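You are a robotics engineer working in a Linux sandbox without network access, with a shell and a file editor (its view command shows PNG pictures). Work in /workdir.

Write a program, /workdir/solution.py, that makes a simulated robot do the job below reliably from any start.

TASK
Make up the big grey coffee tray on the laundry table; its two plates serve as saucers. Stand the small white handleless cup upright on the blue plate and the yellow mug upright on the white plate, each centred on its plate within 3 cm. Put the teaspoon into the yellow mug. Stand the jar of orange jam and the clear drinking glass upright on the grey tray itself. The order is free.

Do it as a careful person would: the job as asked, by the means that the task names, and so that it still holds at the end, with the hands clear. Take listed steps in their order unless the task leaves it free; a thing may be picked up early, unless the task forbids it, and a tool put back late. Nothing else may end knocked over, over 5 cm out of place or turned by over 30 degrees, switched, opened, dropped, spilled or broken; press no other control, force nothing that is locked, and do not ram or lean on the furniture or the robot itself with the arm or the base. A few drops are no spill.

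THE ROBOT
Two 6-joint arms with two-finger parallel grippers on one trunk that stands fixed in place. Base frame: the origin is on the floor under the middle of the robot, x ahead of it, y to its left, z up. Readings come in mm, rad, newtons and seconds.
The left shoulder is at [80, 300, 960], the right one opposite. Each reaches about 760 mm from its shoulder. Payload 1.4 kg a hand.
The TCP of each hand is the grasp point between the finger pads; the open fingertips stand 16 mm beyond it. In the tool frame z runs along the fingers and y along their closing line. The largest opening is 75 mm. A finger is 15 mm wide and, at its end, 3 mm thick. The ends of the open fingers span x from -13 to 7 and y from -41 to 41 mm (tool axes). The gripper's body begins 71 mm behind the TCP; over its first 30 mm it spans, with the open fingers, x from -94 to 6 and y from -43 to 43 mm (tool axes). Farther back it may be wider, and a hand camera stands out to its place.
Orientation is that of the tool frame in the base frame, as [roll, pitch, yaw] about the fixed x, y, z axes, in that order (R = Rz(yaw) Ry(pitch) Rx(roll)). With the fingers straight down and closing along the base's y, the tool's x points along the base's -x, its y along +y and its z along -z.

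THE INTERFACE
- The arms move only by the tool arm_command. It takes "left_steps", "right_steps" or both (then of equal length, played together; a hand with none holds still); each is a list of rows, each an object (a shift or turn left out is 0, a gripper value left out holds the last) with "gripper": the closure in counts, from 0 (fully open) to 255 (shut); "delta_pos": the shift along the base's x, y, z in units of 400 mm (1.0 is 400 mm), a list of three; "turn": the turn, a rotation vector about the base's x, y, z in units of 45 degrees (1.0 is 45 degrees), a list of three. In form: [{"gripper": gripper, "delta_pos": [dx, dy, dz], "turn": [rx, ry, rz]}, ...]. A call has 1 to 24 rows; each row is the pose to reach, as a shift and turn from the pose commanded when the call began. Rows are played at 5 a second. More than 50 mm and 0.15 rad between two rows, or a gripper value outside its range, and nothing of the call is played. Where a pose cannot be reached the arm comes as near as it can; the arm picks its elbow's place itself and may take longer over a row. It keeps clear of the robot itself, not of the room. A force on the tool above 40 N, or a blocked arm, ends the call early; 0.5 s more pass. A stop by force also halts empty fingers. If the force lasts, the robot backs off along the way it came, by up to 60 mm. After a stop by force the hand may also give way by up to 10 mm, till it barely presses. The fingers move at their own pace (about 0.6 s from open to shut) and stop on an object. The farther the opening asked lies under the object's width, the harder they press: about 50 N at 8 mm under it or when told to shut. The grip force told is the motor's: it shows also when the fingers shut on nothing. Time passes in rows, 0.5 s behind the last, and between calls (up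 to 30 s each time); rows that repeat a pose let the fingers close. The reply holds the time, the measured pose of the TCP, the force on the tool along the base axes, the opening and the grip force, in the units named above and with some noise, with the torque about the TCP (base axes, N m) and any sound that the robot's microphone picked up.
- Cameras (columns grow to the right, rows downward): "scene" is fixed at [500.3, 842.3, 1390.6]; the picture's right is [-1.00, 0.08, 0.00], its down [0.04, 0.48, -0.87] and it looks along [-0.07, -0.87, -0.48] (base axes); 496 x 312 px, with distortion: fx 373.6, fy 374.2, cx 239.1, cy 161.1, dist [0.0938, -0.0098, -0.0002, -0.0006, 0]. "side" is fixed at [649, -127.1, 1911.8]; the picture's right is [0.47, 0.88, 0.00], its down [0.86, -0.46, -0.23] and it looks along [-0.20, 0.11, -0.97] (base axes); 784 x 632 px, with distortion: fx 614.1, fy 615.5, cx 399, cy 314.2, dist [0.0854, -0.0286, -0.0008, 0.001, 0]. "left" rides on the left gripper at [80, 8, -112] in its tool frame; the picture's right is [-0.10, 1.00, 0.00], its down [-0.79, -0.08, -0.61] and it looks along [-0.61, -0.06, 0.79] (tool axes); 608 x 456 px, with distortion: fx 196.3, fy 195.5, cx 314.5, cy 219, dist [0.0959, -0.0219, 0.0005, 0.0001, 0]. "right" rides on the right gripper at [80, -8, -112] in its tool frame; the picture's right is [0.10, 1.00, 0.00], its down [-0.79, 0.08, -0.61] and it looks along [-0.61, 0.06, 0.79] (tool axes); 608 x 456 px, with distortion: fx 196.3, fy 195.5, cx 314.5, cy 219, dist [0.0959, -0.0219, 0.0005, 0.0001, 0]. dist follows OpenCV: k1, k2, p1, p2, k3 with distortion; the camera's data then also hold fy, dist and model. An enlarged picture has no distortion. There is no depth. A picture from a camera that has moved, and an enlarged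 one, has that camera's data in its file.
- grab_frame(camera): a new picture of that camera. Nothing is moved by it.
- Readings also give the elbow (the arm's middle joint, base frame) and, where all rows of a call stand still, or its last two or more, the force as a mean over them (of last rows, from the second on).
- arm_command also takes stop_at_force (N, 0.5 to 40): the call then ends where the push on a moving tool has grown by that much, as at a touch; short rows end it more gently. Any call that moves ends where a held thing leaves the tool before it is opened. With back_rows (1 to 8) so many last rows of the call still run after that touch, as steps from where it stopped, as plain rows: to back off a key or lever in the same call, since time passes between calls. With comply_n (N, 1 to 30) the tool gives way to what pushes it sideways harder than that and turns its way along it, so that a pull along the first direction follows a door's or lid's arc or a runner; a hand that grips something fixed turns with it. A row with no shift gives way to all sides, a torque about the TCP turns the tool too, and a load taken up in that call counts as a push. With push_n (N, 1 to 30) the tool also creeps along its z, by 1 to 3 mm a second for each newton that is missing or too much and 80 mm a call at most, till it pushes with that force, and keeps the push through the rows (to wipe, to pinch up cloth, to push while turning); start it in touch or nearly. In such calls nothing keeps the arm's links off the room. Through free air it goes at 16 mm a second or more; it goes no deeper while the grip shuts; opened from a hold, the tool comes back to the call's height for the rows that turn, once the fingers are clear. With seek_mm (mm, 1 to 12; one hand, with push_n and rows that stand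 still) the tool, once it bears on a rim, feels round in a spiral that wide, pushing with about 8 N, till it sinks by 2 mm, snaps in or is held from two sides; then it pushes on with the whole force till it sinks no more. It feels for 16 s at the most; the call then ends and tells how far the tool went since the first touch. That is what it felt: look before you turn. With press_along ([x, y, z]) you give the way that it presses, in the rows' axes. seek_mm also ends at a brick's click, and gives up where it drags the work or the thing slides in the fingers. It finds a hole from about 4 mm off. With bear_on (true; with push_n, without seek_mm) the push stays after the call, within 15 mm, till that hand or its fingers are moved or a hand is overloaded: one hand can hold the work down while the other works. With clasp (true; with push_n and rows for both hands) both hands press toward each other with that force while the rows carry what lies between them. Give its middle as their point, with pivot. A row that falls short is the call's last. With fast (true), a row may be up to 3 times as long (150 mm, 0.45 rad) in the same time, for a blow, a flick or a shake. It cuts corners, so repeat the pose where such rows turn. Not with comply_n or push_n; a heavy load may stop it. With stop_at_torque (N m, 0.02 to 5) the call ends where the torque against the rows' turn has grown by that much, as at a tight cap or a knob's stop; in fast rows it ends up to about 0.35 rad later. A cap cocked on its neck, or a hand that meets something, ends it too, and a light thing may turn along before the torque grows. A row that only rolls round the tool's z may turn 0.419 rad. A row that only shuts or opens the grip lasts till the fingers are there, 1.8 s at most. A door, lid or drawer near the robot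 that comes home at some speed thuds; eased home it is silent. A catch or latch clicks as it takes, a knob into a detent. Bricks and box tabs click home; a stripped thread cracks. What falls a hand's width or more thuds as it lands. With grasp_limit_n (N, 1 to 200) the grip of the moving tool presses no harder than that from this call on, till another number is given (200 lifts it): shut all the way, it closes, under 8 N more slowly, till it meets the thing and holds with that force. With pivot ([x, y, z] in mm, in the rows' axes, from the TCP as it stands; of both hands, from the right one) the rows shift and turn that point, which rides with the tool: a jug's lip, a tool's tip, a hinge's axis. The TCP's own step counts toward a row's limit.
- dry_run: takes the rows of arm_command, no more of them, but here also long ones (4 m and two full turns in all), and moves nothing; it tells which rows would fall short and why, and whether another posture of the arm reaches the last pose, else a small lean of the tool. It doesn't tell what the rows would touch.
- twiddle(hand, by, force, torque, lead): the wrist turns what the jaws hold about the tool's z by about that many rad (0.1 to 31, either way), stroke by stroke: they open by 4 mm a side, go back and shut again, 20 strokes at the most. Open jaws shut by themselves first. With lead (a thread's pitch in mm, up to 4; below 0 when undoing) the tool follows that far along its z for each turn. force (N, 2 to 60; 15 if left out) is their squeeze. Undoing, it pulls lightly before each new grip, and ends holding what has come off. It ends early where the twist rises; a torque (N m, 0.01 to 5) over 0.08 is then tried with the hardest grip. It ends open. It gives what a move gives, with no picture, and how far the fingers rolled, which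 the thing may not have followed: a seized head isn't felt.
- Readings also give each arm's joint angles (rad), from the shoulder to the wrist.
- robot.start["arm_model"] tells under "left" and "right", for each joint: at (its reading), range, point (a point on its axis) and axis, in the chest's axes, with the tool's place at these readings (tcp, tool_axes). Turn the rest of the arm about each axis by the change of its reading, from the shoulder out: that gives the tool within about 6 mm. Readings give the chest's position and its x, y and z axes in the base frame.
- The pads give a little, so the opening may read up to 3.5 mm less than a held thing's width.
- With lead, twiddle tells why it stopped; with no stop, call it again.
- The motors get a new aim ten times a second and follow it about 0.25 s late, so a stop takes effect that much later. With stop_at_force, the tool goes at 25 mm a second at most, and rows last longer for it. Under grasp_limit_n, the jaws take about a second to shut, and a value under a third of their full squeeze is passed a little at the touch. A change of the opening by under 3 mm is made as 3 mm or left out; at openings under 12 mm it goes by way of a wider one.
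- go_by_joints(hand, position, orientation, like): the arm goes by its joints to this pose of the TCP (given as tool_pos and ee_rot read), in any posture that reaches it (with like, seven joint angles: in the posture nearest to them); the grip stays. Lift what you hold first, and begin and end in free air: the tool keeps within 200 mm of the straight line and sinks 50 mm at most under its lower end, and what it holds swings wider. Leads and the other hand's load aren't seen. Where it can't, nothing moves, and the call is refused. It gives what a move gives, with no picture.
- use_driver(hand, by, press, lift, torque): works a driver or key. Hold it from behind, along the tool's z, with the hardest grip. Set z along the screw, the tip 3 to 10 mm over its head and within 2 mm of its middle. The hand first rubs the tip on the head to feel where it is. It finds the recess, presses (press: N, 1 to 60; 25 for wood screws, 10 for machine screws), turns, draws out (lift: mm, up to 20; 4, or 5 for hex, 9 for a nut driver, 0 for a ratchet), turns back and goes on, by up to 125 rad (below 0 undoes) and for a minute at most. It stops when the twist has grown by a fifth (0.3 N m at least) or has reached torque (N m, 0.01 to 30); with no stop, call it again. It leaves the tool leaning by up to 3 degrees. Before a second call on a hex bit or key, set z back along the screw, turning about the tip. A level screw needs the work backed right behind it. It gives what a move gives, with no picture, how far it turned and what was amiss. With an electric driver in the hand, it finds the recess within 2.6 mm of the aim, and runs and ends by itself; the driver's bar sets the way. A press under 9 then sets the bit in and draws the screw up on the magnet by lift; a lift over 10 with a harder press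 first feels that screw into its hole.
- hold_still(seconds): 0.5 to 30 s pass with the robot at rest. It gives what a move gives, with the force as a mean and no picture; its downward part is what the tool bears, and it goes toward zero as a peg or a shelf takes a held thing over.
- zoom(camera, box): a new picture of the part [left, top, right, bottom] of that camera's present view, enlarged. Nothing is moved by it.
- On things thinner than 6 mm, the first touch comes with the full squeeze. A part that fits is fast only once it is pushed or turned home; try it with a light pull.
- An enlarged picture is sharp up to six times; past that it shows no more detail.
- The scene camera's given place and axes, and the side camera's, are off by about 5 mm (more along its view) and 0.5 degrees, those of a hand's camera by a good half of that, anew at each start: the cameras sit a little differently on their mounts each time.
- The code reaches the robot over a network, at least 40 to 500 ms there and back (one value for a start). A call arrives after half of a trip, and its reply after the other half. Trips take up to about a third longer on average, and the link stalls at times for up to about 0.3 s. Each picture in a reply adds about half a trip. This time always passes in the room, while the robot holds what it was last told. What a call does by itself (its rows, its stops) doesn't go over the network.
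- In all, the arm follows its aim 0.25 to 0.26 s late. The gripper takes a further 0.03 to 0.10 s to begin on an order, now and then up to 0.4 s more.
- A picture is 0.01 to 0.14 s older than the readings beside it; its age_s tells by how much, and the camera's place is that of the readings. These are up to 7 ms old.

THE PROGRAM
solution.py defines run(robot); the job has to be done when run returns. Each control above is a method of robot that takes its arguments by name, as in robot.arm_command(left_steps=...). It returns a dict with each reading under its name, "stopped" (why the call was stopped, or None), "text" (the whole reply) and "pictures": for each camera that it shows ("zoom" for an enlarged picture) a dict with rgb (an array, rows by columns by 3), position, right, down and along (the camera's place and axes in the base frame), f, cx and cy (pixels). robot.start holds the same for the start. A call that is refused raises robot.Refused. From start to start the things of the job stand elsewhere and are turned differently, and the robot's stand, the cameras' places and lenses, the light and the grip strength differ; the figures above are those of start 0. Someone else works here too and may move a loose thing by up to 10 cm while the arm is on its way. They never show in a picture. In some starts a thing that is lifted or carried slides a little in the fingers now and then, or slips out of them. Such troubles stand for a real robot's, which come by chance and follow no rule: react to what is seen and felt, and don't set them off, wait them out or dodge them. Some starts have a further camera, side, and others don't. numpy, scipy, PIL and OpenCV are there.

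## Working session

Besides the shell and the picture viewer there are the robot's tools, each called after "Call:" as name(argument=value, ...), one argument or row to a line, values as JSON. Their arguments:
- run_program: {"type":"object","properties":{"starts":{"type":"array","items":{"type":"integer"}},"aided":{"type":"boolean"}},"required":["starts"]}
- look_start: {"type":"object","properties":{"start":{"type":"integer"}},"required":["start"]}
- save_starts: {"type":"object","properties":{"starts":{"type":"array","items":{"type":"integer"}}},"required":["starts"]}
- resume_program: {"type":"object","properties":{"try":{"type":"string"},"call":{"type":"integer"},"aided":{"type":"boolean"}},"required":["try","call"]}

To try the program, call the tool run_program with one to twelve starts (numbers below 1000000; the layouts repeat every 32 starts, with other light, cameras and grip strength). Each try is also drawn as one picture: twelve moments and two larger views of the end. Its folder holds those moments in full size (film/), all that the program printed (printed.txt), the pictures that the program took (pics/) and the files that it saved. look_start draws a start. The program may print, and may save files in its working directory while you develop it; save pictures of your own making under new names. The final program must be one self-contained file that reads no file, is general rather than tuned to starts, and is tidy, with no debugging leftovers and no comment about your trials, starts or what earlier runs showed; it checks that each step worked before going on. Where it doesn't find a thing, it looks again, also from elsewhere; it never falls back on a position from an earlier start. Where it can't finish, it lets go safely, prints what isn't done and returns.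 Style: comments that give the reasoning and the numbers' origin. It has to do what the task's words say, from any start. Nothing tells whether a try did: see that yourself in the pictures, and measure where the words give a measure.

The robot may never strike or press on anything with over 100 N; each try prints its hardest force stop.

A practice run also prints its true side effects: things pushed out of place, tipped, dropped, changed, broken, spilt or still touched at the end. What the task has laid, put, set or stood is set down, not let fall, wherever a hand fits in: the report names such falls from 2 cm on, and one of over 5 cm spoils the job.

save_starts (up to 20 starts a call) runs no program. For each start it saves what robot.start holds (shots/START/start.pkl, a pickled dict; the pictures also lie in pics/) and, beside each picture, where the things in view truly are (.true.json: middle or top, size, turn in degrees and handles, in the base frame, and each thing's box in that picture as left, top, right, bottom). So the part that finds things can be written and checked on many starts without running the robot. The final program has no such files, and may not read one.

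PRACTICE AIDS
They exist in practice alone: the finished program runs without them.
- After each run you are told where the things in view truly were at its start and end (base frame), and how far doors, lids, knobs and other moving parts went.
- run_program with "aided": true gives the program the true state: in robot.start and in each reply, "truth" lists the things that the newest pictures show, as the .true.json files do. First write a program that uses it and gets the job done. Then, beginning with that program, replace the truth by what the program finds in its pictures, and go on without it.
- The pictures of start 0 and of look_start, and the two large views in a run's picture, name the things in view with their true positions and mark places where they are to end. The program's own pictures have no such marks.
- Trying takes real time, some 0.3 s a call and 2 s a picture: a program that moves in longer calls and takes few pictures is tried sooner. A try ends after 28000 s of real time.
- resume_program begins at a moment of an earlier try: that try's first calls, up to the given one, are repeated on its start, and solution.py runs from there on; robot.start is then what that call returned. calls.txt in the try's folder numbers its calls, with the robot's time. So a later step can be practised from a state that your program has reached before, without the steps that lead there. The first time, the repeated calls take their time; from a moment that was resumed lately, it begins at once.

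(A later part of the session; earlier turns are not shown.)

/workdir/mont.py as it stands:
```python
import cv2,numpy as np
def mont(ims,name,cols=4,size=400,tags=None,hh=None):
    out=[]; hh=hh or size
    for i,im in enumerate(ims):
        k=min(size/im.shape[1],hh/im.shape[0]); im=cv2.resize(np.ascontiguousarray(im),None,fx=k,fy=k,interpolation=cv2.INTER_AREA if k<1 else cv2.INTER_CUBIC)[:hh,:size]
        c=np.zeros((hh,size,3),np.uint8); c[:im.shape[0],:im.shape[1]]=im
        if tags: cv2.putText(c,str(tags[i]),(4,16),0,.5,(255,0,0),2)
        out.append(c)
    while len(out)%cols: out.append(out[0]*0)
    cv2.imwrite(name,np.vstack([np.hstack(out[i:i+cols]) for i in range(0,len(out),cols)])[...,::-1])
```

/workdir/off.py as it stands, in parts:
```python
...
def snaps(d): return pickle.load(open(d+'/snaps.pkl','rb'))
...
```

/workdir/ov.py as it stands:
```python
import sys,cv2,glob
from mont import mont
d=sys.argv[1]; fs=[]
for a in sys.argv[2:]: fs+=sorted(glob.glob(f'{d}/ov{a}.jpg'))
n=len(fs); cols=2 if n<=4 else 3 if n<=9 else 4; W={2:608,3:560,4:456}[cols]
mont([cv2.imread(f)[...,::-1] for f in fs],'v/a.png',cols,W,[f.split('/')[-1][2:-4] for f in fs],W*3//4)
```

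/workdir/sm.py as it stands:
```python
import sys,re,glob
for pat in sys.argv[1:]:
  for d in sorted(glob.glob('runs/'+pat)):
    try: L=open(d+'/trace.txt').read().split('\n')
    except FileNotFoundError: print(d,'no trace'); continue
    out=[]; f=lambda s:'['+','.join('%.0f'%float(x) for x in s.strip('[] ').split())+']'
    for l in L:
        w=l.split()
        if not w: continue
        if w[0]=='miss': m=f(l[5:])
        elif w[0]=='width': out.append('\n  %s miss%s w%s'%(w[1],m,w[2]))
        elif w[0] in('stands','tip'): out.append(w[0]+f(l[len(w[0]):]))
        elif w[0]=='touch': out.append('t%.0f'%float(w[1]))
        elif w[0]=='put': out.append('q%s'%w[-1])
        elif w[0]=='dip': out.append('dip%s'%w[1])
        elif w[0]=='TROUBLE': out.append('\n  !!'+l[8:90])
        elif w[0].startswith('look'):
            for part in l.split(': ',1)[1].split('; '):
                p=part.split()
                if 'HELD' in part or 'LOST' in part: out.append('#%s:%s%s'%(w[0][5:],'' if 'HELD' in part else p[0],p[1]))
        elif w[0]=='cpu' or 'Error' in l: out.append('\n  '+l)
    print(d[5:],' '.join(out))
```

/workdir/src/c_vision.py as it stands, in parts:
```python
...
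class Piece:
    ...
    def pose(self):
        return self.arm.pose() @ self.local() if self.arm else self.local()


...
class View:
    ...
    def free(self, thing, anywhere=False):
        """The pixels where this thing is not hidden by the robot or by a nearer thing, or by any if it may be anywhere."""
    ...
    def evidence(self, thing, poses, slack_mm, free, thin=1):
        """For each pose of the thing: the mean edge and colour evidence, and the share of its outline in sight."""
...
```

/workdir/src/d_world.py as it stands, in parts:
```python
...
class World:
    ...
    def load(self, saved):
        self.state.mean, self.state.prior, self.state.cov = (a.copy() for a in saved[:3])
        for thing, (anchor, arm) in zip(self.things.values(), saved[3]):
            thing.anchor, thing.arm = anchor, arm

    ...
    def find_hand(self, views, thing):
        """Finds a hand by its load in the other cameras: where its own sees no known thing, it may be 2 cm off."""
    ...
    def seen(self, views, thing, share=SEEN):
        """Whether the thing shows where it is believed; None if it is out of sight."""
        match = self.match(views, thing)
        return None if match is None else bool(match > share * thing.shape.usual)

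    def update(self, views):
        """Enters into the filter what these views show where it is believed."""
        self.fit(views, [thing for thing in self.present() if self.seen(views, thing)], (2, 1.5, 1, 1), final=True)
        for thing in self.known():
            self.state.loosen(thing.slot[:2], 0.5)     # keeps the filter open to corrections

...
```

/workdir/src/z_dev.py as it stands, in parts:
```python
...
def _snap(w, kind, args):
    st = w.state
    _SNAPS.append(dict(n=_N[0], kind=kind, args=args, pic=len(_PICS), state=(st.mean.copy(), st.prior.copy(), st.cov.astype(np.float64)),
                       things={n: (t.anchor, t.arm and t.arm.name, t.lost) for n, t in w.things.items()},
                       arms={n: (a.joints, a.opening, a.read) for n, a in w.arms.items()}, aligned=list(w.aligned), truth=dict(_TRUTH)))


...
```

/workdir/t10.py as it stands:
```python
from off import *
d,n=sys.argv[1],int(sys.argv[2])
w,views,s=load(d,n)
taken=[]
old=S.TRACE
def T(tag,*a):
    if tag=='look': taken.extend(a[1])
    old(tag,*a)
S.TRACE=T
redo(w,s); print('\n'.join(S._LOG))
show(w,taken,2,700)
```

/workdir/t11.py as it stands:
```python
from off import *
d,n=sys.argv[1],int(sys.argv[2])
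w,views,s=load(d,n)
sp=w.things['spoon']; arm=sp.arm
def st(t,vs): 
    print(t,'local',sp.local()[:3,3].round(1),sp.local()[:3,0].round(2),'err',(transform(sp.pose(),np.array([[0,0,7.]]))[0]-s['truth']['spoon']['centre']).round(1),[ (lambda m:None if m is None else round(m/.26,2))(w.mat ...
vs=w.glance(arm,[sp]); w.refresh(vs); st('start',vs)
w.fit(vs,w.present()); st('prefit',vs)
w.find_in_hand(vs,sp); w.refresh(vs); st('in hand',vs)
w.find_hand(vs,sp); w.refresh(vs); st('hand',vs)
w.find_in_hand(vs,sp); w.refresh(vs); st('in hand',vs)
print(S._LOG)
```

Call:
run_program(
  starts=[0,12,16,17,18,19],
  aided=true,
)

```text
start 0: the program ran to its end; ended at 248 s after 238 calls; force stops 0; side effects: none; picture: runs/016_start0/film.png
truly, at the start (base frame, mm): small cup middle [591.0, -356.0, 899.0], turned 20.0 degrees; plate middle [630.0, -166.0, 875.0], turned 90.0 degrees; mug middle [532.0, 370.0, 901.0], turned 90.0 degrees; plate middle [630.0, 46.0, 875.0], turned 90.0 degrees; teaspoon middle [450.0, -60.0, 871.0], turned 90.0 degrees; apricot jam jar middle [471.0, 233.0, 911.0], turned 151.0 degrees; drip tray top [570.0, -60.0, 864.0], turned 90.0 degrees; drinking glass middle [584.0, 249.0, 913.0], turned -165.0 degrees; lid middle [471.0, 233.0, 959.0], turned 151.0 degrees; drip tray middle [570.0, -60.0, 869.0], turned 90.0 degrees; rolled sports sock pair middle [712.0, -347.0, 883.0]; coin middle [700.0, -470.0, 861.0], turned 90.0 degrees; denim patch middle [733.0, 352.0, 861.0], its own corners [[673.0, 438.0, 862.0], [662.0, 280.0, 862.0], [789.0, 268.0, 863.0], [800.0, 426.0, 861.0]], 100% lying open
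truly, at the end (base frame, mm): small cup middle [630.0, -160.0, 908.0], turned 20.0 degrees; plate middle [630.0, -166.0, 875.0], turned 90.0 degrees; mug middle [638.0, 64.0, 910.0], turned 87.0 degrees; plate middle [630.0, 46.0, 875.0], turned 90.0 degrees; teaspoon middle [660.0, 60.0, 938.0], turned -143.0 degrees; apricot jam jar middle [459.0, -24.0, 915.0], turned 123.0 degrees; drip tray top [570.0, -60.0, 864.0], turned 90.0 degrees; drinking glass middle [460.0, 94.0, 917.0], turned 174.0 degrees; lid middle [459.0, -24.0, 963.0], turned 123.0 degrees
truly, parts that move: button press lever turns from -55 (shut) to 0 (open) degrees: -55 at the start, -55 to -55 on the way, -55 at the end; bobbin winder slider slides from 0 (shut) to 30 (open) mm: 0 at the start, 0 to 0 on the way, 0 at the end; thread drawer slides from 0 (shut) to 368 (open) mm: 0 at the start, 0 to 0 on the way, 0 at the end; ultrasonic start button slides from 0 (shut) to 4 (open) mm: -0 at the start, -0 to -0 on the way, -0 at the end; ultrasonic cleaner lid turns from 0 (shut) to 100 (open) degrees: -0 at the start, -0 to -0 on the way, -0 at the end
Trouble: the fingers do not hold the spoon
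The tray is made up.

start 12: the program ran to its end; ended at 209 s after 196 calls; force stops 0; side effects: none; picture: runs/016_start12/film.png
truly, at the start (base frame, mm): small cup middle [569.0, -479.0, 899.0], turned 131.0 degrees; plate middle [630.0, -166.0, 875.0], turned 90.0 degrees; mug middle [509.0, 456.0, 901.0], turned 90.0 degrees; plate middle [630.0, 46.0, 875.0], turned 90.0 degrees; teaspoon middle [450.0, -60.0, 871.0], turned 90.0 degrees; apricot jam jar middle [443.0, 333.0, 911.0], turned -111.0 degrees; drip tray top [570.0, -60.0, 864.0], turned 90.0 degrees; drinking glass middle [581.0, 236.0, 913.0], turned 89.0 degrees; lid middle [443.0, 333.0, 959.0], turned -111.0 degrees; coin middle [700.0, -470.0, 861.0], turned 90.0 degrees; peg drawer middle [623.0, -600.0, 668.0], slid to 0.0 (shut 0.0, open 368.0); rolled sports sock pair middle [712.0, -347.0, 883.0]; denim patch middle [733.0, 352.0, 861.0], its own corners [[673.0, 438.0, 862.0], [662.0, 280.0, 862.0], [789.0, 268.0, 863.0], [800.0, 426.0, 861.0]], 100% lying open; drip tray middle [570.0, -60.0, 869.0], turned 90.0 degrees
truly, at the end (base frame, mm): small cup middle [634.0, -165.0, 908.0], turned 170.0 degrees; plate middle [630.0, -166.0, 875.0], turned 90.0 degrees; mug middle [626.0, 59.0, 910.0], turned 110.0 degrees; plate middle [630.0, 46.0, 875.0], turned 90.0 degrees; teaspoon middle [645.0, 45.0, 930.0], turned -166.0 degrees; apricot jam jar middle [461.0, -24.0, 915.0], turned -150.0 degrees; drip tray top [570.0, -60.0, 864.0], turned 90.0 degrees; drinking glass middle [461.0, 93.0, 917.0], turned 60.0 degrees; lid middle [461.0, -24.0, 963.0], turned -150.0 degrees
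truly, parts that move: peg drawer slides from 0 (shut) to 368 (open) mm: 0 at the start, 0 to 0 on the way, 0 at the end; thread drawer slides from 0 (shut) to 368 (open) mm: 0 at the start, 0 to 0 on the way, 0 at the end; bobbin winder slider slides from 0 (shut) to 30 (open) mm: 0 at the start, 0 to 0 on the way, 0 at the end; ultrasonic start button slides from 0 (shut) to 4 (open) mm: -0 at the start, -0 to -0 on the way, -0 at the end; button press lever turns from -55 (shut) to 0 (open) degrees: -55 at the start, -55 to -55 on the way, -55 at the end; ultrasonic cleaner lid turns from 0 (shut) to 100 (open) degrees: -0 at the start, -0 to -0 on the way, -0 at the end
The tray is made up.

start 16: the program ran to its end; ended at 309 s after 301 calls; force stops 0; side effects: jam jar tipped; jam jar was dropped, not set down; picture: runs/016_start16/film.png
truly, at the start (base frame, mm): small cup middle [432.0, -438.0, 899.0], turned -38.0 degrees; plate middle [580.0, -216.0, 875.0], turned 90.0 degrees; mug middle [503.0, 416.0, 901.0], turned 90.0 degrees; plate middle [580.0, -4.0, 875.0], turned 90.0 degrees; teaspoon middle [400.0, -110.0, 871.0], turned 90.0 degrees; apricot jam jar middle [362.0, 193.0, 911.0], turned 87.0 degrees; drip tray top [520.0, -110.0, 864.0], turned 90.0 degrees; drinking glass middle [505.0, 185.0, 913.0], turned 153.0 degrees; lid middle [362.0, 193.0, 959.0], turned 87.0 degrees; denim patch middle [683.0, 302.0, 861.0], its own corners [[623.0, 388.0, 862.0], [612.0, 230.0, 862.0], [739.0, 218.0, 863.0], [750.0, 376.0, 861.0]], 100% lying open; coin middle [650.0, -520.0, 861.0], turned 90.0 degrees; brass bangle middle [670.0, 445.0, 870.0], turned 90.0 degrees; rolled sports sock pair middle [662.0, -397.0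, 883.0]; thread drawer middle [573.0, 490.0, 668.0], slid to 0.0 (shut 0.0, open 368.0); notions tray middle [670.0, 470.0, 880.0], turned -90.0 degrees; peg drawer middle [573.0, -650.0, 668.0], slid to 0.0 (shut 0.0, open 368.0)
truly, at the end (base frame, mm): small cup middle [584.0, -215.0, 908.0], turned -10.0 degrees; plate middle [580.0, -216.0, 875.0], turned 90.0 degrees; mug middle [587.0, 9.0, 910.0], turned 82.0 degrees; plate middle [581.0, -4.0, 875.0], turned 90.0 degrees; teaspoon middle [608.0, 3.0, 938.0], turned -153.0 degrees; apricot jam jar middle [452.0, 30.0, 900.0], turned 1.0 degrees; drip tray top [521.0, -110.0, 864.0], turned 90.0 degrees; drinking glass middle [412.0, -65.0, 917.0], turned 124.0 degrees; lid middle [453.0, -18.0, 900.0], turned 1.0 degrees; drip tray middle [521.0, -110.0, 869.0], turned 90.0 degrees
truly, parts that move: thread drawer slides from 0 (shut) to 368 (open) mm: 0 at the start, 0 to 0 on the way, 0 at the end; peg drawer slides from 0 (shut) to 368 (open) mm: 0 at the start, 0 to 0 on the way, 0 at the end; bobbin winder slider slides from 0 (shut) to 30 (open) mm: 0 at the start, 0 to 0 on the way, 0 at the end; button press lever turns from -55 (shut) to 0 (open) degrees: -55 at the start, -55 to -55 on the way, -55 at the end; ultrasonic start button slides from 0 (shut) to 4 (open) mm: -0 at the start, -0 to -0 on the way, -0 at the end; ultrasonic cleaner lid turns from 0 (shut) to 100 (open) degrees: -0 at the start, -0 to -0 on the way, -0 at the end
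Trouble: the left arm stopped: stopped in row 7 (left hand): the held thing left the tool; the commanded pose is now the measured one
Trouble: the fingers do not hold the mug
Trouble: the left arm stopped: stopped in row 9 (left hand): the held thing left the tool; the commanded pose is now the measured one
Trouble: the fingers do not hold the jar
Not done: the jar (tray)

start 17: the program ran to its end; ended at 199 s after 183 calls; force stops 0; side effects: none; picture: runs/016_start17/film.png
truly, at the start (base frame, mm): small cup middle [564.0, -394.0, 899.0], turned -51.0 degrees; plate middle [630.0, -166.0, 875.0], turned 90.0 degrees; mug middle [567.0, 352.0, 901.0], turned 90.0 degrees; plate middle [630.0, 46.0, 875.0], turned 90.0 degrees; teaspoon middle [450.0, -60.0, 871.0], turned 90.0 degrees; apricot jam jar middle [446.0, 341.0, 911.0], turned 99.0 degrees; drip tray top [570.0, -60.0, 864.0], turned 90.0 degrees; drinking glass middle [570.0, 220.0, 913.0], turned 90.0 degrees; lid middle [446.0, 341.0, 959.0], turned 99.0 degrees; coin middle [700.0, -470.0, 861.0], turned 90.0 degrees; peg drawer middle [623.0, -600.0, 668.0], slid to 0.0 (shut 0.0, open 368.0); rolled sports sock pair middle [712.0, -347.0, 883.0]; denim patch middle [733.0, 352.0, 861.0], its own corners [[673.0, 438.0, 862.0], [662.0, 280.0, 862.0], [789.0, 268.0, 863.0], [800.0, 426.0, 861.0]], 100% lying open; drip tray middle [570.0, -60.0, 869.0], turned 90.0 degrees
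truly, at the end (base frame, mm): small cup middle [634.0, -166.0, 908.0], turned -53.0 degrees; plate middle [630.0, -166.0, 875.0], turned 90.0 degrees; mug middle [626.0, 57.0, 910.0], turned 121.0 degrees; plate middle [630.0, 46.0, 875.0], turned 90.0 degrees; teaspoon middle [648.0, 45.0, 930.0], turned -172.0 degrees; apricot jam jar middle [458.0, -24.0, 915.0], turned 55.0 degrees; drip tray top [570.0, -60.0, 864.0], turned 90.0 degrees; drinking glass middle [460.0, 94.0, 917.0], turned 79.0 degrees; lid middle [458.0, -24.0, 963.0], turned 55.0 degrees
truly, parts that move: peg drawer slides from 0 (shut) to 368 (open) mm: 0 at the start, 0 to 0 on the way, 0 at the end; bobbin winder slider slides from 0 (shut) to 30 (open) mm: 0 at the start, 0 to 0 on the way, 0 at the end; button press lever turns from -55 (shut) to 0 (open) degrees: -55 at the start, -55 to -55 on the way, -55 at the end; ultrasonic start button slides from 0 (shut) to 4 (open) mm: -0 at the start, -0 to -0 on the way, -0 at the end; ultrasonic cleaner lid turns from 0 (shut) to 100 (open) degrees: -0 at the start, -0 to -0 on the way, -0 at the end; thread drawer slides from 0 (shut) to 368 (open) mm: 0 at the start, 0 to 0 on the way, 0 at the end
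The tray is made up.

start 18: the program ran to its end; ended at 229 s after 228 calls; force stops 0; side effects: none; picture: runs/016_start18/film.png
truly, at the start (base frame, mm): small cup middle [539.0, -422.0, 899.0], turned -164.0 degrees; plate middle [580.0, -216.0, 875.0], turned 90.0 degrees; mug middle [466.0, 435.0, 901.0], turned 90.0 degrees; plate middle [580.0, -4.0, 875.0], turned 90.0 degrees; teaspoon middle [400.0, -110.0, 871.0], turned 90.0 degrees; apricot jam jar middle [372.0, 286.0, 911.0], turned -139.0 degrees; drip tray top [520.0, -110.0, 864.0], turned 90.0 degrees; drinking glass middle [497.0, 179.0, 913.0], turned -168.0 degrees; lid middle [372.0, 286.0, 959.0], turned -139.0 degrees; denim patch middle [683.0, 302.0, 861.0], its own corners [[623.0, 388.0, 862.0], [612.0, 230.0, 862.0], [739.0, 218.0, 863.0], [750.0, 376.0, 861.0]], 100% lying open; brass bangle middle [670.0, 445.0, 870.0], turned 90.0 degrees; notions tray middle [670.0, 470.0, 880.0], turned -90.0 degrees; coin middle [650.0, -520.0, 861.0], turned 90.0 degrees; steel bobbin middle [670.0, 590.0, 869.0], turned -90.0 degrees; rolled sports sock pair middle [662.0, -397.0, 883.0]; button blank middle [720.0, 50.0, 862.0], turned 90.0 degrees
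truly, at the end (base frame, mm): small cup middle [581.0, -218.0, 908.0], turned -152.0 degrees; plate middle [580.0, -216.0, 875.0], turned 90.0 degrees; mug middle [586.0, 14.0, 910.0], turned 82.0 degrees; plate middle [580.0, -4.0, 875.0], turned 90.0 degrees; teaspoon middle [595.0, 2.0, 930.0], turned -153.0 degrees; apricot jam jar middle [410.0, -74.0, 915.0], turned 178.0 degrees; drip tray top [520.0, -110.0, 864.0], turned 90.0 degrees; drinking glass middle [410.0, 43.0, 917.0], turned 176.0 degrees; lid middle [410.0, -74.0, 963.0], turned 178.0 degrees; drip tray middle [520.0, -110.0, 869.0], turned 90.0 degrees
truly, parts that move: bobbin winder slider slides from 0 (shut) to 30 (open) mm: 0 at the start, 0 to 0 on the way, 0 at the end; button press lever turns from -55 (shut) to 0 (open) degrees: -55 at the start, -55 to -55 on the way, -55 at the end; thread drawer slides from 0 (shut) to 368 (open) mm: 0 at the start, 0 to 0 on the way, 0 at the end; ultrasonic start button slides from 0 (shut) to 4 (open) mm: -0 at the start, -0 to -0 on the way, -0 at the end; ultrasonic cleaner lid turns from 0 (shut) to 100 (open) degrees: -0 at the start, -0 to -0 on the way, -0 at the end
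The tray is made up.

start 19: the program ran to its end; ended at 195 s after 196 calls; force stops 0; side effects: none; picture: runs/016_start19/film.png
truly, at the start (base frame, mm): small cup middle [531.0, -416.0, 899.0], turned 103.0 degrees; plate middle [630.0, -166.0, 875.0], turned 90.0 degrees; mug middle [479.0, 429.0, 901.0], turned 90.0 degrees; plate middle [630.0, 46.0, 875.0], turned 90.0 degrees; teaspoon middle [450.0, -60.0, 871.0], turned 90.0 degrees; apricot jam jar middle [464.0, 257.0, 911.0], turned 98.0 degrees; drip tray top [570.0, -60.0, 864.0], turned 90.0 degrees; drinking glass middle [573.0, 237.0, 913.0], turned -65.0 degrees; lid middle [464.0, 257.0, 959.0], turned 98.0 degrees; coin middle [700.0, -470.0, 861.0], turned 90.0 degrees; peg drawer middle [623.0, -600.0, 668.0], slid to 0.0 (shut 0.0, open 368.0); rolled sports sock pair middle [712.0, -347.0, 883.0]; denim patch middle [733.0, 352.0, 861.0], its own corners [[673.0, 438.0, 862.0], [662.0, 280.0, 862.0], [789.0, 268.0, 863.0], [800.0, 426.0, 861.0]], 100% lying open; drip tray middle [570.0, -60.0, 869.0], turned 90.0 degrees
truly, at the end (base frame, mm): small cup middle [633.0, -165.0, 908.0], turned 127.0 degrees; plate middle [630.0, -166.0, 875.0], turned 90.0 degrees; mug middle [649.0, 57.0, 910.0], turned 44.0 degrees; plate middle [630.0, 46.0, 875.0], turned 90.0 degrees; teaspoon middle [658.0, 56.0, 938.0], turned -157.0 degrees; apricot jam jar middle [459.0, -24.0, 915.0], turned 62.0 degrees; drip tray top [570.0, -60.0, 864.0], turned 90.0 degrees; drinking glass middle [462.0, 95.0, 917.0], turned -76.0 degrees; lid middle [459.0, -24.0, 963.0], turned 62.0 degrees
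truly, parts that move: peg drawer slides from 0 (shut) to 368 (open) mm: 0 at the start, 0 to 0 on the way, 0 at the end; bobbin winder slider slides from 0 (shut) to 30 (open) mm: 0 at the start, 0 to 0 on the way, 0 at the end; thread drawer slides from 0 (shut) to 368 (open) mm: 0 at the start, 0 to 0 on the way, 0 at the end; ultrasonic start button slides from 0 (shut) to 4 (open) mm: -0 at the start, -0 to -0 on the way, -0 at the end; ultrasonic cleaner lid turns from 0 (shut) to 100 (open) degrees: -0 at the start, -0 to -0 on the way, -0 at the end; button press lever turns from -55 (shut) to 0 (open) degrees: -55 at the start, -55 to -55 on the way, -55 at the end
The tray is made up.
```

```bash
cd /workdir; python3 sm.py '016_start16' '016_start0'; grep -n -B8 -A6 "left the tool" runs/016_start16/trace.txt | cut -c1-240; cat runs/016_start16/printed.txt | tail -20; ls runs/016_start16
```

```text
016_start16 
  mug miss[-4,-1,-3] w7.2 #4:1.18[0,1,1] q1.0 
  !!the left arm stopped: stopped in row 7 (left hand): the held thing left the tool;  
  !!the fingers do not hold the mug 
  mug miss[-0,0,2] w6.5 #9:1.07[-2,0,2] q1.0 #10:0.78[-6,4,3] t4 #11:0.96[-4,2,1] stands[5,-4,3] 
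  cup miss[-2,1,-2] w5.0 #16:1.05[-2,1,0] q1.0 #17:1.19[-2,1,0] t-0 #18:0.91[-2,0,-1] stands[3,0,0] t-4 
  spoon miss[1,-1,-3] w6.8 #23:1.06[-1,0,0] dip0.99 #24:0.35[-5,3,-4] #25:0.93[-1,-1,-2] tip[-2,-0,76] tip[-4,1,10] 
  jar miss[-2,-0,-2] w59.8 #30:1.12[-2,-1,3] q1.0 
  !!the left arm stopped: stopped in row 9 (left hand): the held thing left the tool;  
  !!the fingers do not hold the jar #31:jar-0.18!LOST[-21,27,13] #32:jar-0.19!LOST[-21,27,13] #33:jar-0.09!LOST[-21,27,13] #34:jar-0.19!LOST[-21,27,13] #35:jar-0.18!LOST[-21,27,13] #36:jar-0.09!LOST[-21,27,13] 
  glass miss[-1,1,-3] w5.0 #37:jar-0.05!LOST[-21,27,13] #37:0.84[-3,0,1] q1.0 #38:jar0.02!LOST[-21,27,13] #38:0.76[-3,0,1] t3 #39:jar-0.08!LOST[-21,27,13] #39:0.86[-3,-1,0] stands[-0,-5,2] #40:jar0.08!LOST[-21,27,13] #41:jar-0.08!LOST[-21,27,13] #42:jar-0.12!LOST[-21,27,13] #43:jar0.04!LOST[-21,27,13] 
  cpu 64 s, calls 301
016_start0 
  mug miss[1,-1,1] w6.3 #4:1.20[-2,1,2] q1.0 #5:1.11[-2,2,2] t1 #6:0.87[-1,2,2] stands[3,-0,4] 
  cup miss[1,-0,0] w5.4 #11:1.11[-1,1,1] q1.0 #12:1.18[1,1,0] t-1 #13:0.96[0,0,0] stands[2,5,-0] t-1 
  spoon miss[-1,-1,0] w0.0 
  !!the fingers do not hold the spoon t-6 
  spoon miss[-0,-0,-5] w7.0 #22:1.05[-2,2,3] dip0.99 #23:0.92[-2,2,-4] #24:1.03[-3,3,0] tip[3,3,77] tip[-2,-1,8] 
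  jar miss[-0,1,1] w60.1 #29:1.17[-2,2,2] q1.0 #30:1.34[0,1,1] t-0 #31:1.31[0,0,0] stands[1,1,-1] 
  glass miss[-1,-1,-0] w5.0 #36:1.18[-4,3,1] q1.0 #37:1.18[-3,0,0] t1 #38:1.20[-3,1,0] stands[-1,-1,2] 
  cpu 60 s, calls 238
25-look#3 left n=1: mug 1.03[1,1,0]; glass 0.70[-1,-1,0]
26-miss [-3.74 -1.21 -2.55]
27-  c30 t48 l rows1 G255 pos[510.8, 366.6, 937.2] F[-1.0, 0.5, 1.6] w7.2 g56  
28-width mug 7.2
29-  c31 t50 l rows5 [0.1, -0.2, 25.1] pos[502.3, 364.9, 942.5] F[-2.9, 0.1, -4.7] w7.2 g56  
30-  c32 t51 l rows4 [8.6, 1.6, 19.7] pos[511.5, 366.3, 955.6] F[1.4, -0.5, -3.4] w7.2 g56  
31-look#4 left n=5: blue 1.01; white 1.06; tray 0.71; mug 1.18[0,1,1] HELD tilt 1.0(2) at [50.0, 32.0, 53.0]; jar 0.69[-1,0,2]; glass 1.03[-1,-1,0]; spoon 0.96[0,0,0]
32-put [578.98  -4.25 868.5 ] 1.0
33:  c39 t56 l rows24 [54.4, -394.7, 31.7] pos[576.7, 264.3, 1008.7] F[0.2, -0.3, -0.5] w0.0 g39 stopped in row 7 (left hand): the held thing left the tool; the commanded pose is now the measured one 
34:TROUBLE the left arm stopped: stopped in row 7 (left hand): the held thing left the tool; the commanded pose is now the measured one
35-TROUBLE the fingers do not hold the mug
36-  c40 t57 l rows1 G105 pos[576.5, 264.9, 1008.4] F[-2.7, 0.5, -1.3] w44.3 g0  
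37-  c41 t60 l rows11 [-315.4, 16.0, 144.1] pos[263.0, 280.4, 1154.0] F[1.4, -0.3, 1.8] w44.3 g0  
38-best_of ['0.37', '0.21', '0.26']
39-look#5 None n=14: blue 0.97; white 1.11; tray 0.99; mug 0.97[-2,0,0]; jar 1.02[-2,0,2]; cup 0.84[-2,1,0]; glass 1.13[-3,0,0]; spoon 1.04[-2,1,0]
40-plan right mug 1 15 -76 -1.28 -1.28
--
151-look#29 left n=1: blue 1.05; tray 0.99; mug 1.03[-3,1,0]; jar 1.11[-3,-1,2]; glass 0.42[-3,0,0]
152-miss [-1.82 -0.21 -1.68]
153-  c164 t193 l rows1 G255 pos[359.9, 192.8, 966.1] F[1.3, -0.8, 3.2] w59.8 g56  
154-width jar 59.8
155-  c165 t195 l rows5 [-0.3, 0.4, 24.8] pos[347.3, 199.0, 971.7] F[-2.6, 0.8, -7.3] w59.8 g55  
156-  c166 t196 l rows4 [12.5, -5.6, 19.3] pos[358.5, 193.8, 984.6] F[-1.5, 1.4, -8.6] w59.8 g56  
157-look#30 left n=1: blue 1.02; white 0.98; tray 1.01; jar 1.12[-2,-1,3] HELD tilt 1.6(2) at [48.0, -1.0, 89.0]; glass 0.48[-3,0,0]
158-put [408.44 -75.77 864.  ] 1.0
159:  c168 t200 l rows16 [52.3, -270.1, 24.8] pos[425.0, 62.2, 1039.1] F[-0.1, 1.1, -0.1] w0.0 g40 stopped in row 9 (left hand): the held thing left the tool; the commanded pose is now the measured one 
160:TROUBLE the left arm stopped: stopped in row 9 (left hand): the held thing left the tool; the commanded pose is now the measured one
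161-TROUBLE the fingers do not hold the jar
162-  c169 t201 l rows1 G0 pos[425.0, 62.3, 1039.1] F[-0.3, 0.1, 0.7] w74.9 g0  
163-  c170 t204 l rows10 [-164.4, 219.6, 115.4] pos[263.3, 281.5, 1155.1] F[-0.1, -3.1, -0.8] w74.9 g0  
164-best_of ['0.04', '0.04', '0.06']
165-look#31 None n=14: blue 1.02; white 1.02; tray 1.02; mug 0.88[-3,1,0]; jar -0.18!LOST[-21,27,13]; cup 0.98[-2,-1,0]; glass 1.14[-2,-1,0]; spoon 1.18[-3,0,-1]
166-  c185 t212 r rows6 [65.3, 125.2, -23.1] pos[323.8, -154.6, 1140.6] F[-0.6, -2.0, -0.4] w32.0 g0  
Trouble: the left arm stopped: stopped in row 7 (left hand): the held thing left the tool; the commanded pose is now the measured one
Trouble: the fingers do not hold the mug
Trouble: the left arm stopped: stopped in row 9 (left hand): the held thing left the tool; the commanded pose is now the measured one
Trouble: the fingers do not hold the jar
Not done: the jar (tray)
calls.txt
film
film.png
ov00_0.jpg
ov00_1.jpg
ov00_10.jpg
ov00_11.jpg
ov00_12.jpg
ov00_13.jpg
ov00_2.jpg
ov00_3.jpg
ov00_4.jpg
ov00_5.jpg
ov00_6.jpg
ov00_7.jpg
ov00_8.jpg
ov00_9.jpg
ov01_0.jpg
ov02_0.jpg
ov03_0.jpg
ov04_0.jpg
ov04_1.jpg
ov04_2.jpg
ov04_3.jpg
ov04_4.jpg
ov05_0.jpg
ov05_1.jpg
ov05_10.jpg
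ov05_11.jpg
ov05_12.jpg
ov05_13.jpg
ov05_2.jpg
ov05_3.jpg
ov05_4.jpg
ov05_5.jpg
ov05_6.jpg
ov05_7.jpg
ov05_8.jpg
ov05_9.jpg
ov06_0.jpg
ov07_0.jpg
ov08_0.jpg
ov09_0.jpg
ov10_0.jpg
ov11_0.jpg
ov12_0.jpg
ov12_1.jpg
ov12_2.jpg
ov12_3.jpg
ov12_4.jpg
ov13_0.jpg
ov14_0.jpg
ov15_0.jpg
ov16_0.jpg
ov17_0.jpg
ov18_0.jpg
ov19_0.jpg
ov20_0.jpg
ov20_1.jpg
ov21_0.jpg
ov21_1.jpg
ov22_0.jpg
ov22_1.jpg
ov23_0.jpg
ov23_1.jpg
ov23_2.jpg
ov23_3.jpg
ov23_4.jpg
ov24_0.jpg
ov24_1.jpg
ov24_2.jpg
ov24_3.jpg
ov24_4.jpg
ov25_0.jpg
ov25_1.jpg
ov25_2.jpg
ov25_3.jpg
ov25_4.jpg
ov26_0.jpg
ov26_1.jpg
ov26_2.jpg
ov26_3.jpg
ov26_4.jpg
ov27_0.jpg
ov28_0.jpg
ov29_0.jpg
ov30_0.jpg
ov31_0.jpg
ov31_1.jpg
ov31_10.jpg
ov31_11.jpg
ov31_12.jpg
ov31_13.jpg
ov31_2.jpg
ov31_3.jpg
ov31_4.jpg
ov31_5.jpg
ov31_6.jpg
ov31_7.jpg
ov31_8.jpg
ov31_9.jpg
ov32_0.jpg
ov32_1.jpg
ov32_10.jpg
ov32_11.jpg
ov32_12.jpg
ov32_13.jpg
ov32_2.jpg
ov32_3.jpg
ov32_4.jpg
ov32_5.jpg
ov32_6.jpg
ov32_7.jpg
ov32_8.jpg
ov32_9.jpg
ov33_0.jpg
ov33_1.jpg
ov33_10.jpg
ov33_11.jpg
ov33_12.jpg
ov33_13.jpg
ov33_2.jpg
ov33_3.jpg
ov33_4.jpg
ov33_5.jpg
ov33_6.jpg
ov33_7.jpg
ov33_8.jpg
ov33_9.jpg
ov34_0.jpg
ov34_1.jpg
ov35_0.jpg
ov35_1.jpg
ov36_0.jpg
ov36_1.jpg
ov37_0.jpg
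ov37_1.jpg
ov38_0.jpg
ov38_1.jpg
ov39_0.jpg
ov39_1.jpg
ov40_0.jpg
ov40_1.jpg
ov41_0.jpg
ov41_1.jpg
ov41_10.jpg
ov41_11.jpg
ov41_12.jpg
ov41_13.jpg
ov41_2.jpg
ov41_3.jpg
ov41_4.jpg
ov41_5.jpg
ov41_6.jpg
ov41_7.jpg
ov41_8.jpg
ov41_9.jpg
ov42_0.jpg
ov42_1.jpg
ov42_10.jpg
ov42_11.jpg
ov42_12.jpg
ov42_13.jpg
ov42_2.jpg
ov42_3.jpg
ov42_4.jpg
ov42_5.jpg
ov42_6.jpg
ov42_7.jpg
ov42_8.jpg
ov42_9.jpg
ov43_0.jpg
ov43_1.jpg
ov43_10.jpg
ov43_11.jpg
ov43_12.jpg
ov43_13.jpg
ov43_2.jpg
ov43_3.jpg
ov43_4.jpg
ov43_5.jpg
ov43_6.jpg
ov43_7.jpg
ov43_8.jpg
ov43_9.jpg
pics
printed.txt
snaps.pkl
solution.py
trace.txt
```

View /workdir/runs/016_start16/film.png

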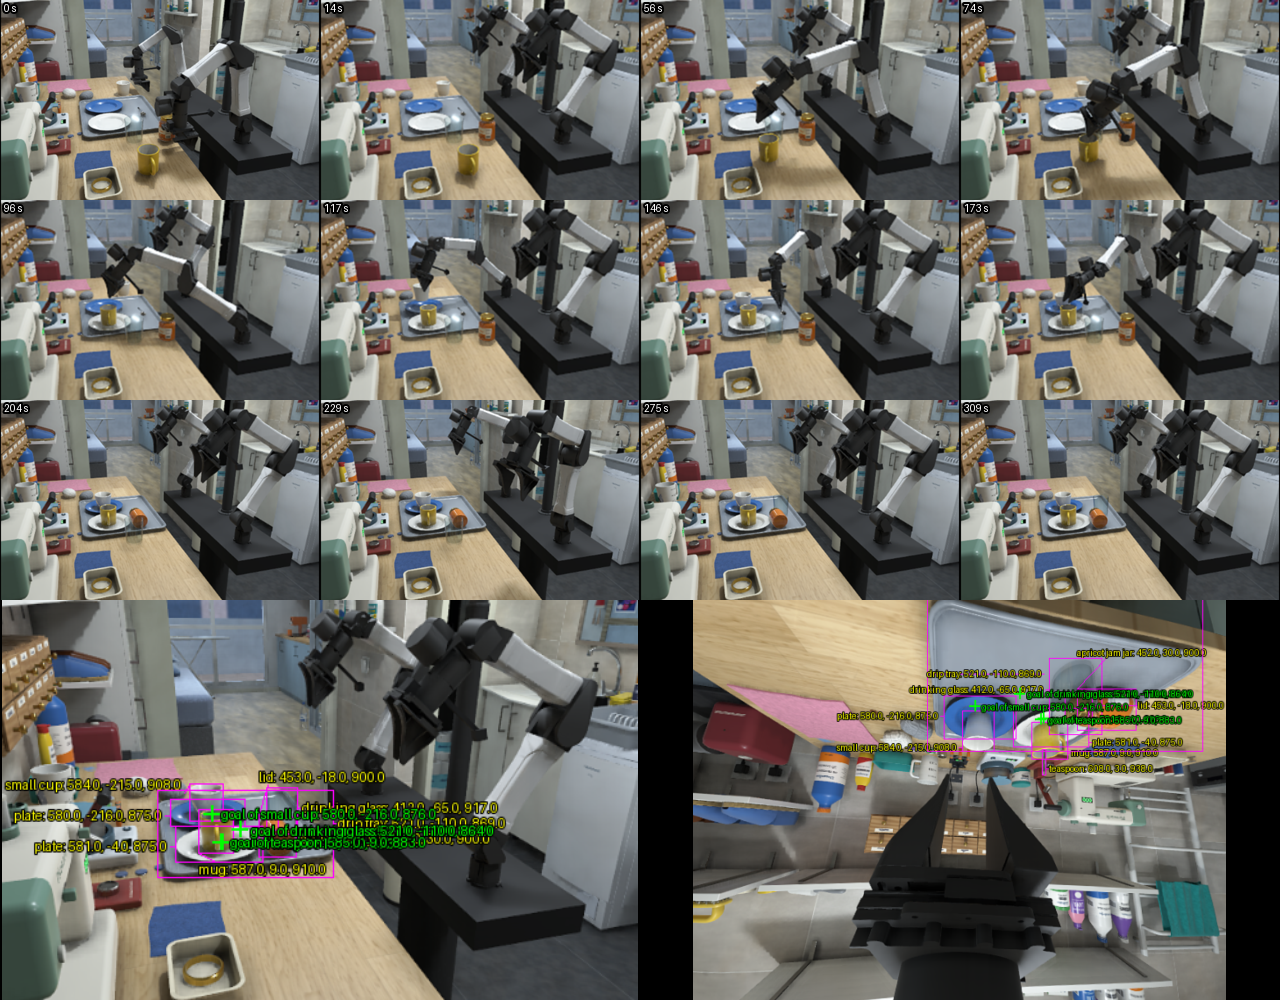

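```bash
cd /workdir && grep -h -B7 -A3 "^width spoon" runs/016_start0/trace.txt | cut -c1-170; for d in runs/01[456]_*; do grep -B6 "^width spoon" $d/trace.txt 2>/dev/null | grep "^touch\|^miss\|^width" | tr '\n' ' '; echo; done; grep -B3 "look#24" runs/016_start16/trace.txt | cut -c1-300; grep -A3 "look#5 " runs/016_start16/trace.txt | cut -c1-200;  python3 - <<'E'
import pickle
st,sn,p=pickle.load(open('runs/016_start16/snaps.pkl','rb'))
for s in sn:
    if s['n'] in (4,5,30,31): print(s['n'],{k:(v['centre'],v.get('tilt')) for k,v in s['truth'].items() if k in('mug','jar')})
E
```

```text
  c93 t108 r rows3 [1.8, -1.2, -8.2] pos[450.6, -82.3, 899.5] F[-1.7, -1.9, 1.3] w33.1 g0  
  c94 t109 r rows3 [0.6, -2.8, -5.0] pos[449.8, -84.5, 891.0] F[4.0, 1.6, 0.5] w33.1 g0  
  c95 t111 r rows4 [1.5, -0.7, -5.8] pos[452.3, -84.6, 889.8] F[-3.1, -0.5, 1.6] w33.1 g0  
touch -0.83
look#17 right n=2: cup 0.93[-1,2,0]; spoon 1.07[-2,2,0]
miss [-1.08 -1.38  0.05]
  c98 t112 r rows1 G255 pos[452.4, -84.0, 890.1] F[0.2, 0.5, 1.4] w0.0 g37  
width spoon 0.0
TROUBLE the fingers do not hold the spoon
  c99 t113 r rows1 G146 pos[452.9, -84.3, 889.7] F[1.5, 0.6, 1.0] w32.0 g0  
  c100 t115 r rows7 [0.6, -0.4, 44.4] pos[450.3, -85.2, 918.7] F[0.5, -0.1, -1.9] w32.0 g0  
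--
  c126 t147 r rows4 [1.6, -2.0, -6.1] pos[450.6, -83.5, 892.3] F[0.8, 0.7, 1.7] w32.0 g0  
  c127 t149 r rows4 [-0.1, -0.4, -5.9] pos[450.2, -83.3, 886.9] F[-1.3, 0.1, 1.1] w32.0 g0  
  c128 t150 r rows4 [0.4, -0.7, -6.1] pos[451.0, -83.3, 885.0] F[-0.3, 0.3, 3.5] w32.0 g0  
touch -5.81
look#21 right n=2: cup 1.03[-1,1,0]; spoon 1.07[-1,2,0]
miss [-0.25 -0.35 -5.16]
  c131 t152 r rows1 G255 pos[451.6, -82.8, 885.1] F[-0.3, 0.7, 2.9] w7.0 g50  
width spoon 7.0
  c132 t153 r rows5 [-0.2, -0.2, 24.3] pos[447.7, -84.8, 894.2] F[-2.0, 0.1, -2.8] w7.0 g50  
  c133 t155 r rows4 [3.9, 1.6, 15.4] pos[451.3, -84.5, 906.1] F[-0.4, 1.0, -1.9] w7.0 g50  
best_of ['0.27', '0.27', '0.27', '0.24']

touch -0.22 miss [-0.87  0.04  0.21] width spoon 1.5 
touch -2.18 miss [ 0.07 -0.21 -1.36] width spoon 7.0 
touch 1.05 miss [-0.71  0.84  1.73] width spoon 6.7 
touch -4.51 miss [-0.68 -0.34 -4.95] width spoon 6.8 

touch 0.44 miss [-0.97  0.07  0.73] width spoon 6.8 
touch -0.77 miss [ 0.35 -2.19 -0.48] width spoon 1.6 
touch -1.22 miss [-0.27  0.41 -0.78] width spoon 1.9 
touch -2.57 miss [-0.1  -0.52 -1.79] width spoon 6.8 
touch -0.91 miss [-0.46 -0.71 -0.24] width spoon 7.0 
touch -2.74 miss [-0.97 -1.41 -2.15] width spoon 1.4 
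touch 1.64 miss [-1.05  0.56  2.38] width spoon 7.0 
touch -0.57 miss [-1.32 -0.21 -0.28] width spoon 1.8 
touch -0.58 miss [-0.43 -0.3  -0.27] width spoon 7.1 
touch -0.64 miss [ 0.06 -1.52 -0.01] width spoon 6.9 
touch -0.83 miss [-1.08 -1.38  0.05] width spoon 0.0 touch -5.81 miss [-0.25 -0.35 -5.16] width spoon 7.0 
touch -0.04 miss [-0.94  0.36 -0.08] width spoon 1.5 
touch -3.94 miss [ 1.42 -1.17 -3.36] width spoon 6.8 
touch -0.92 miss [ 0.37 -0.29 -0.18] width spoon 6.6 
touch 1.7 miss [-0.8   0.66  1.88] width spoon 7.0 
touch -1.06 miss [ 0.04  1.11 -0.48] width spoon 7.0 
  c128 t155 r rows24 [125.3, 85.6, 90.2] pos[524.3, -57.0, 1002.7] F[-1.7, -0.8, -1.0] w6.8 g56  
  c129 t159 r rows14 [54.8, 39.7, 95.9] pos[578.7, -16.1, 1098.9] F[-5.7, -3.7, -1.3] w7.2 g56  
best_of ['0.22', '0.23', '0.14', '0.11']
look#24 right n=5: blue 0.93; white 0.92; tray 0.99; mug 0.88[-3,1,0]; cup 1.01[-2,0,0]; glass 0.03[-3,-1,0]; spoon 0.35[-5,3,-4] HELD tilt 87.0(87) x[0.98, 0.0, 0.18] z[0.18, -0.0, -0.98] at [32.0, 0.0, 21.0]
look#5 None n=14: blue 0.97; white 1.11; tray 0.99; mug 0.97[-2,0,0]; jar 1.02[-2,0,2]; cup 0.84[-2,1,0]; glass 1.13[-3,0,0]; spoon 1.04[-2,1,0]
plan right mug 1 15 -76 -1.28 -1.28
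plan left mug 1 45 -52 1.0 1.0
  c56 t67 l rows1 G105 pos[262.9, 280.1, 1153.8] F[1.5, -0.4, 2.6] w44.3 g0  
4 {'mug': ([505.0, 414.0, 917.0], 2), 'jar': ([362.0, 193.0, 911.0], 0)}
5 {'mug': ([559.0, 319.0, 901.0], 0), 'jar': ([362.0, 193.0, 911.0], 0)}
30 {'mug': ([587.0, 9.0, 910.0], 0), 'jar': ([358.0, 194.0, 929.0], 2)}
31 {'mug': ([587.0, 9.0, 910.0], 0), 'jar': ([452.0, 30.0, 900.0], 90)}
```

```bash
cd /workdir && cat >> t11.py <<'E'
E
sed -i 's/^w.find_hand(vs,sp).*$/print([v.evidence(sp,sp.pose()[None],1.0,v.free(sp))[1].round(2) for v in vs], w.seen(vs,sp))/; ' t11.py && python3 - <<'E'
s=open('/workdir/t11.py').read().split('\n')
i=[k for k,l in enumerate(s) if l.startswith('print([v.evidence')][0]
s[i+1]="w.update(vs); st('update',vs)"
open('/workdir/t11.py','w').write('\n'.join(s))
E
python3 t11.py runs/016_start16 24 | sed 's/np.float64//g'
```

```text
start local [31.7  0.5 19.9] [0.99 0.02 0.17] err [-6.   2.8 -4.2] [(0.91), (0.94), (0.75), (-0.11), (-0.25)]
prefit local [31.6  0.3 20.5] [0.98 0.02 0.18] err [-3.   0.9 -2.9] [(0.93), (0.94), (0.82), (0.58), (0.65)]
in hand local [30.8 -0.2 21.2] [0.98 0.02 0.17] err [-1.8  0.9 -2.4] [(0.92), (0.92), (0.79), (0.94), (0.74)]
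[array([0.71]), array([0.71]), array([0.86]), array([0.76]), array([0.4])] True
update local [30.8 -0.1 21.2] [0.98 0.02 0.18] err [-1.8  0.8 -2.4] [(0.91), (0.93), (0.81), (0.98), (0.7)]
["best_of ['0.22', '0.23', '0.14', '0.11']"]
```

```bash
cd /workdir && python3 t10.py runs/016_start16 24; python3 ov.py runs/016_start16 24_0 24_1 24_2 24_3 24_4
```

```text
best_of ['0.22', '0.23', '0.14', '0.11']
look#0 right n=5: blue 0.93; white 0.92; tray 0.99; mug 0.88[-3,1,0]; cup 1.01[-2,0,0]; glass 0.03[-3,-1,0]; spoon 0.35[-5,3,-4] HELD tilt 87.0(87) x[0.98, 0.0, 0.18] z[0.18, -0.0, -0.98] at [32.0, -0.0, 21.0]
```

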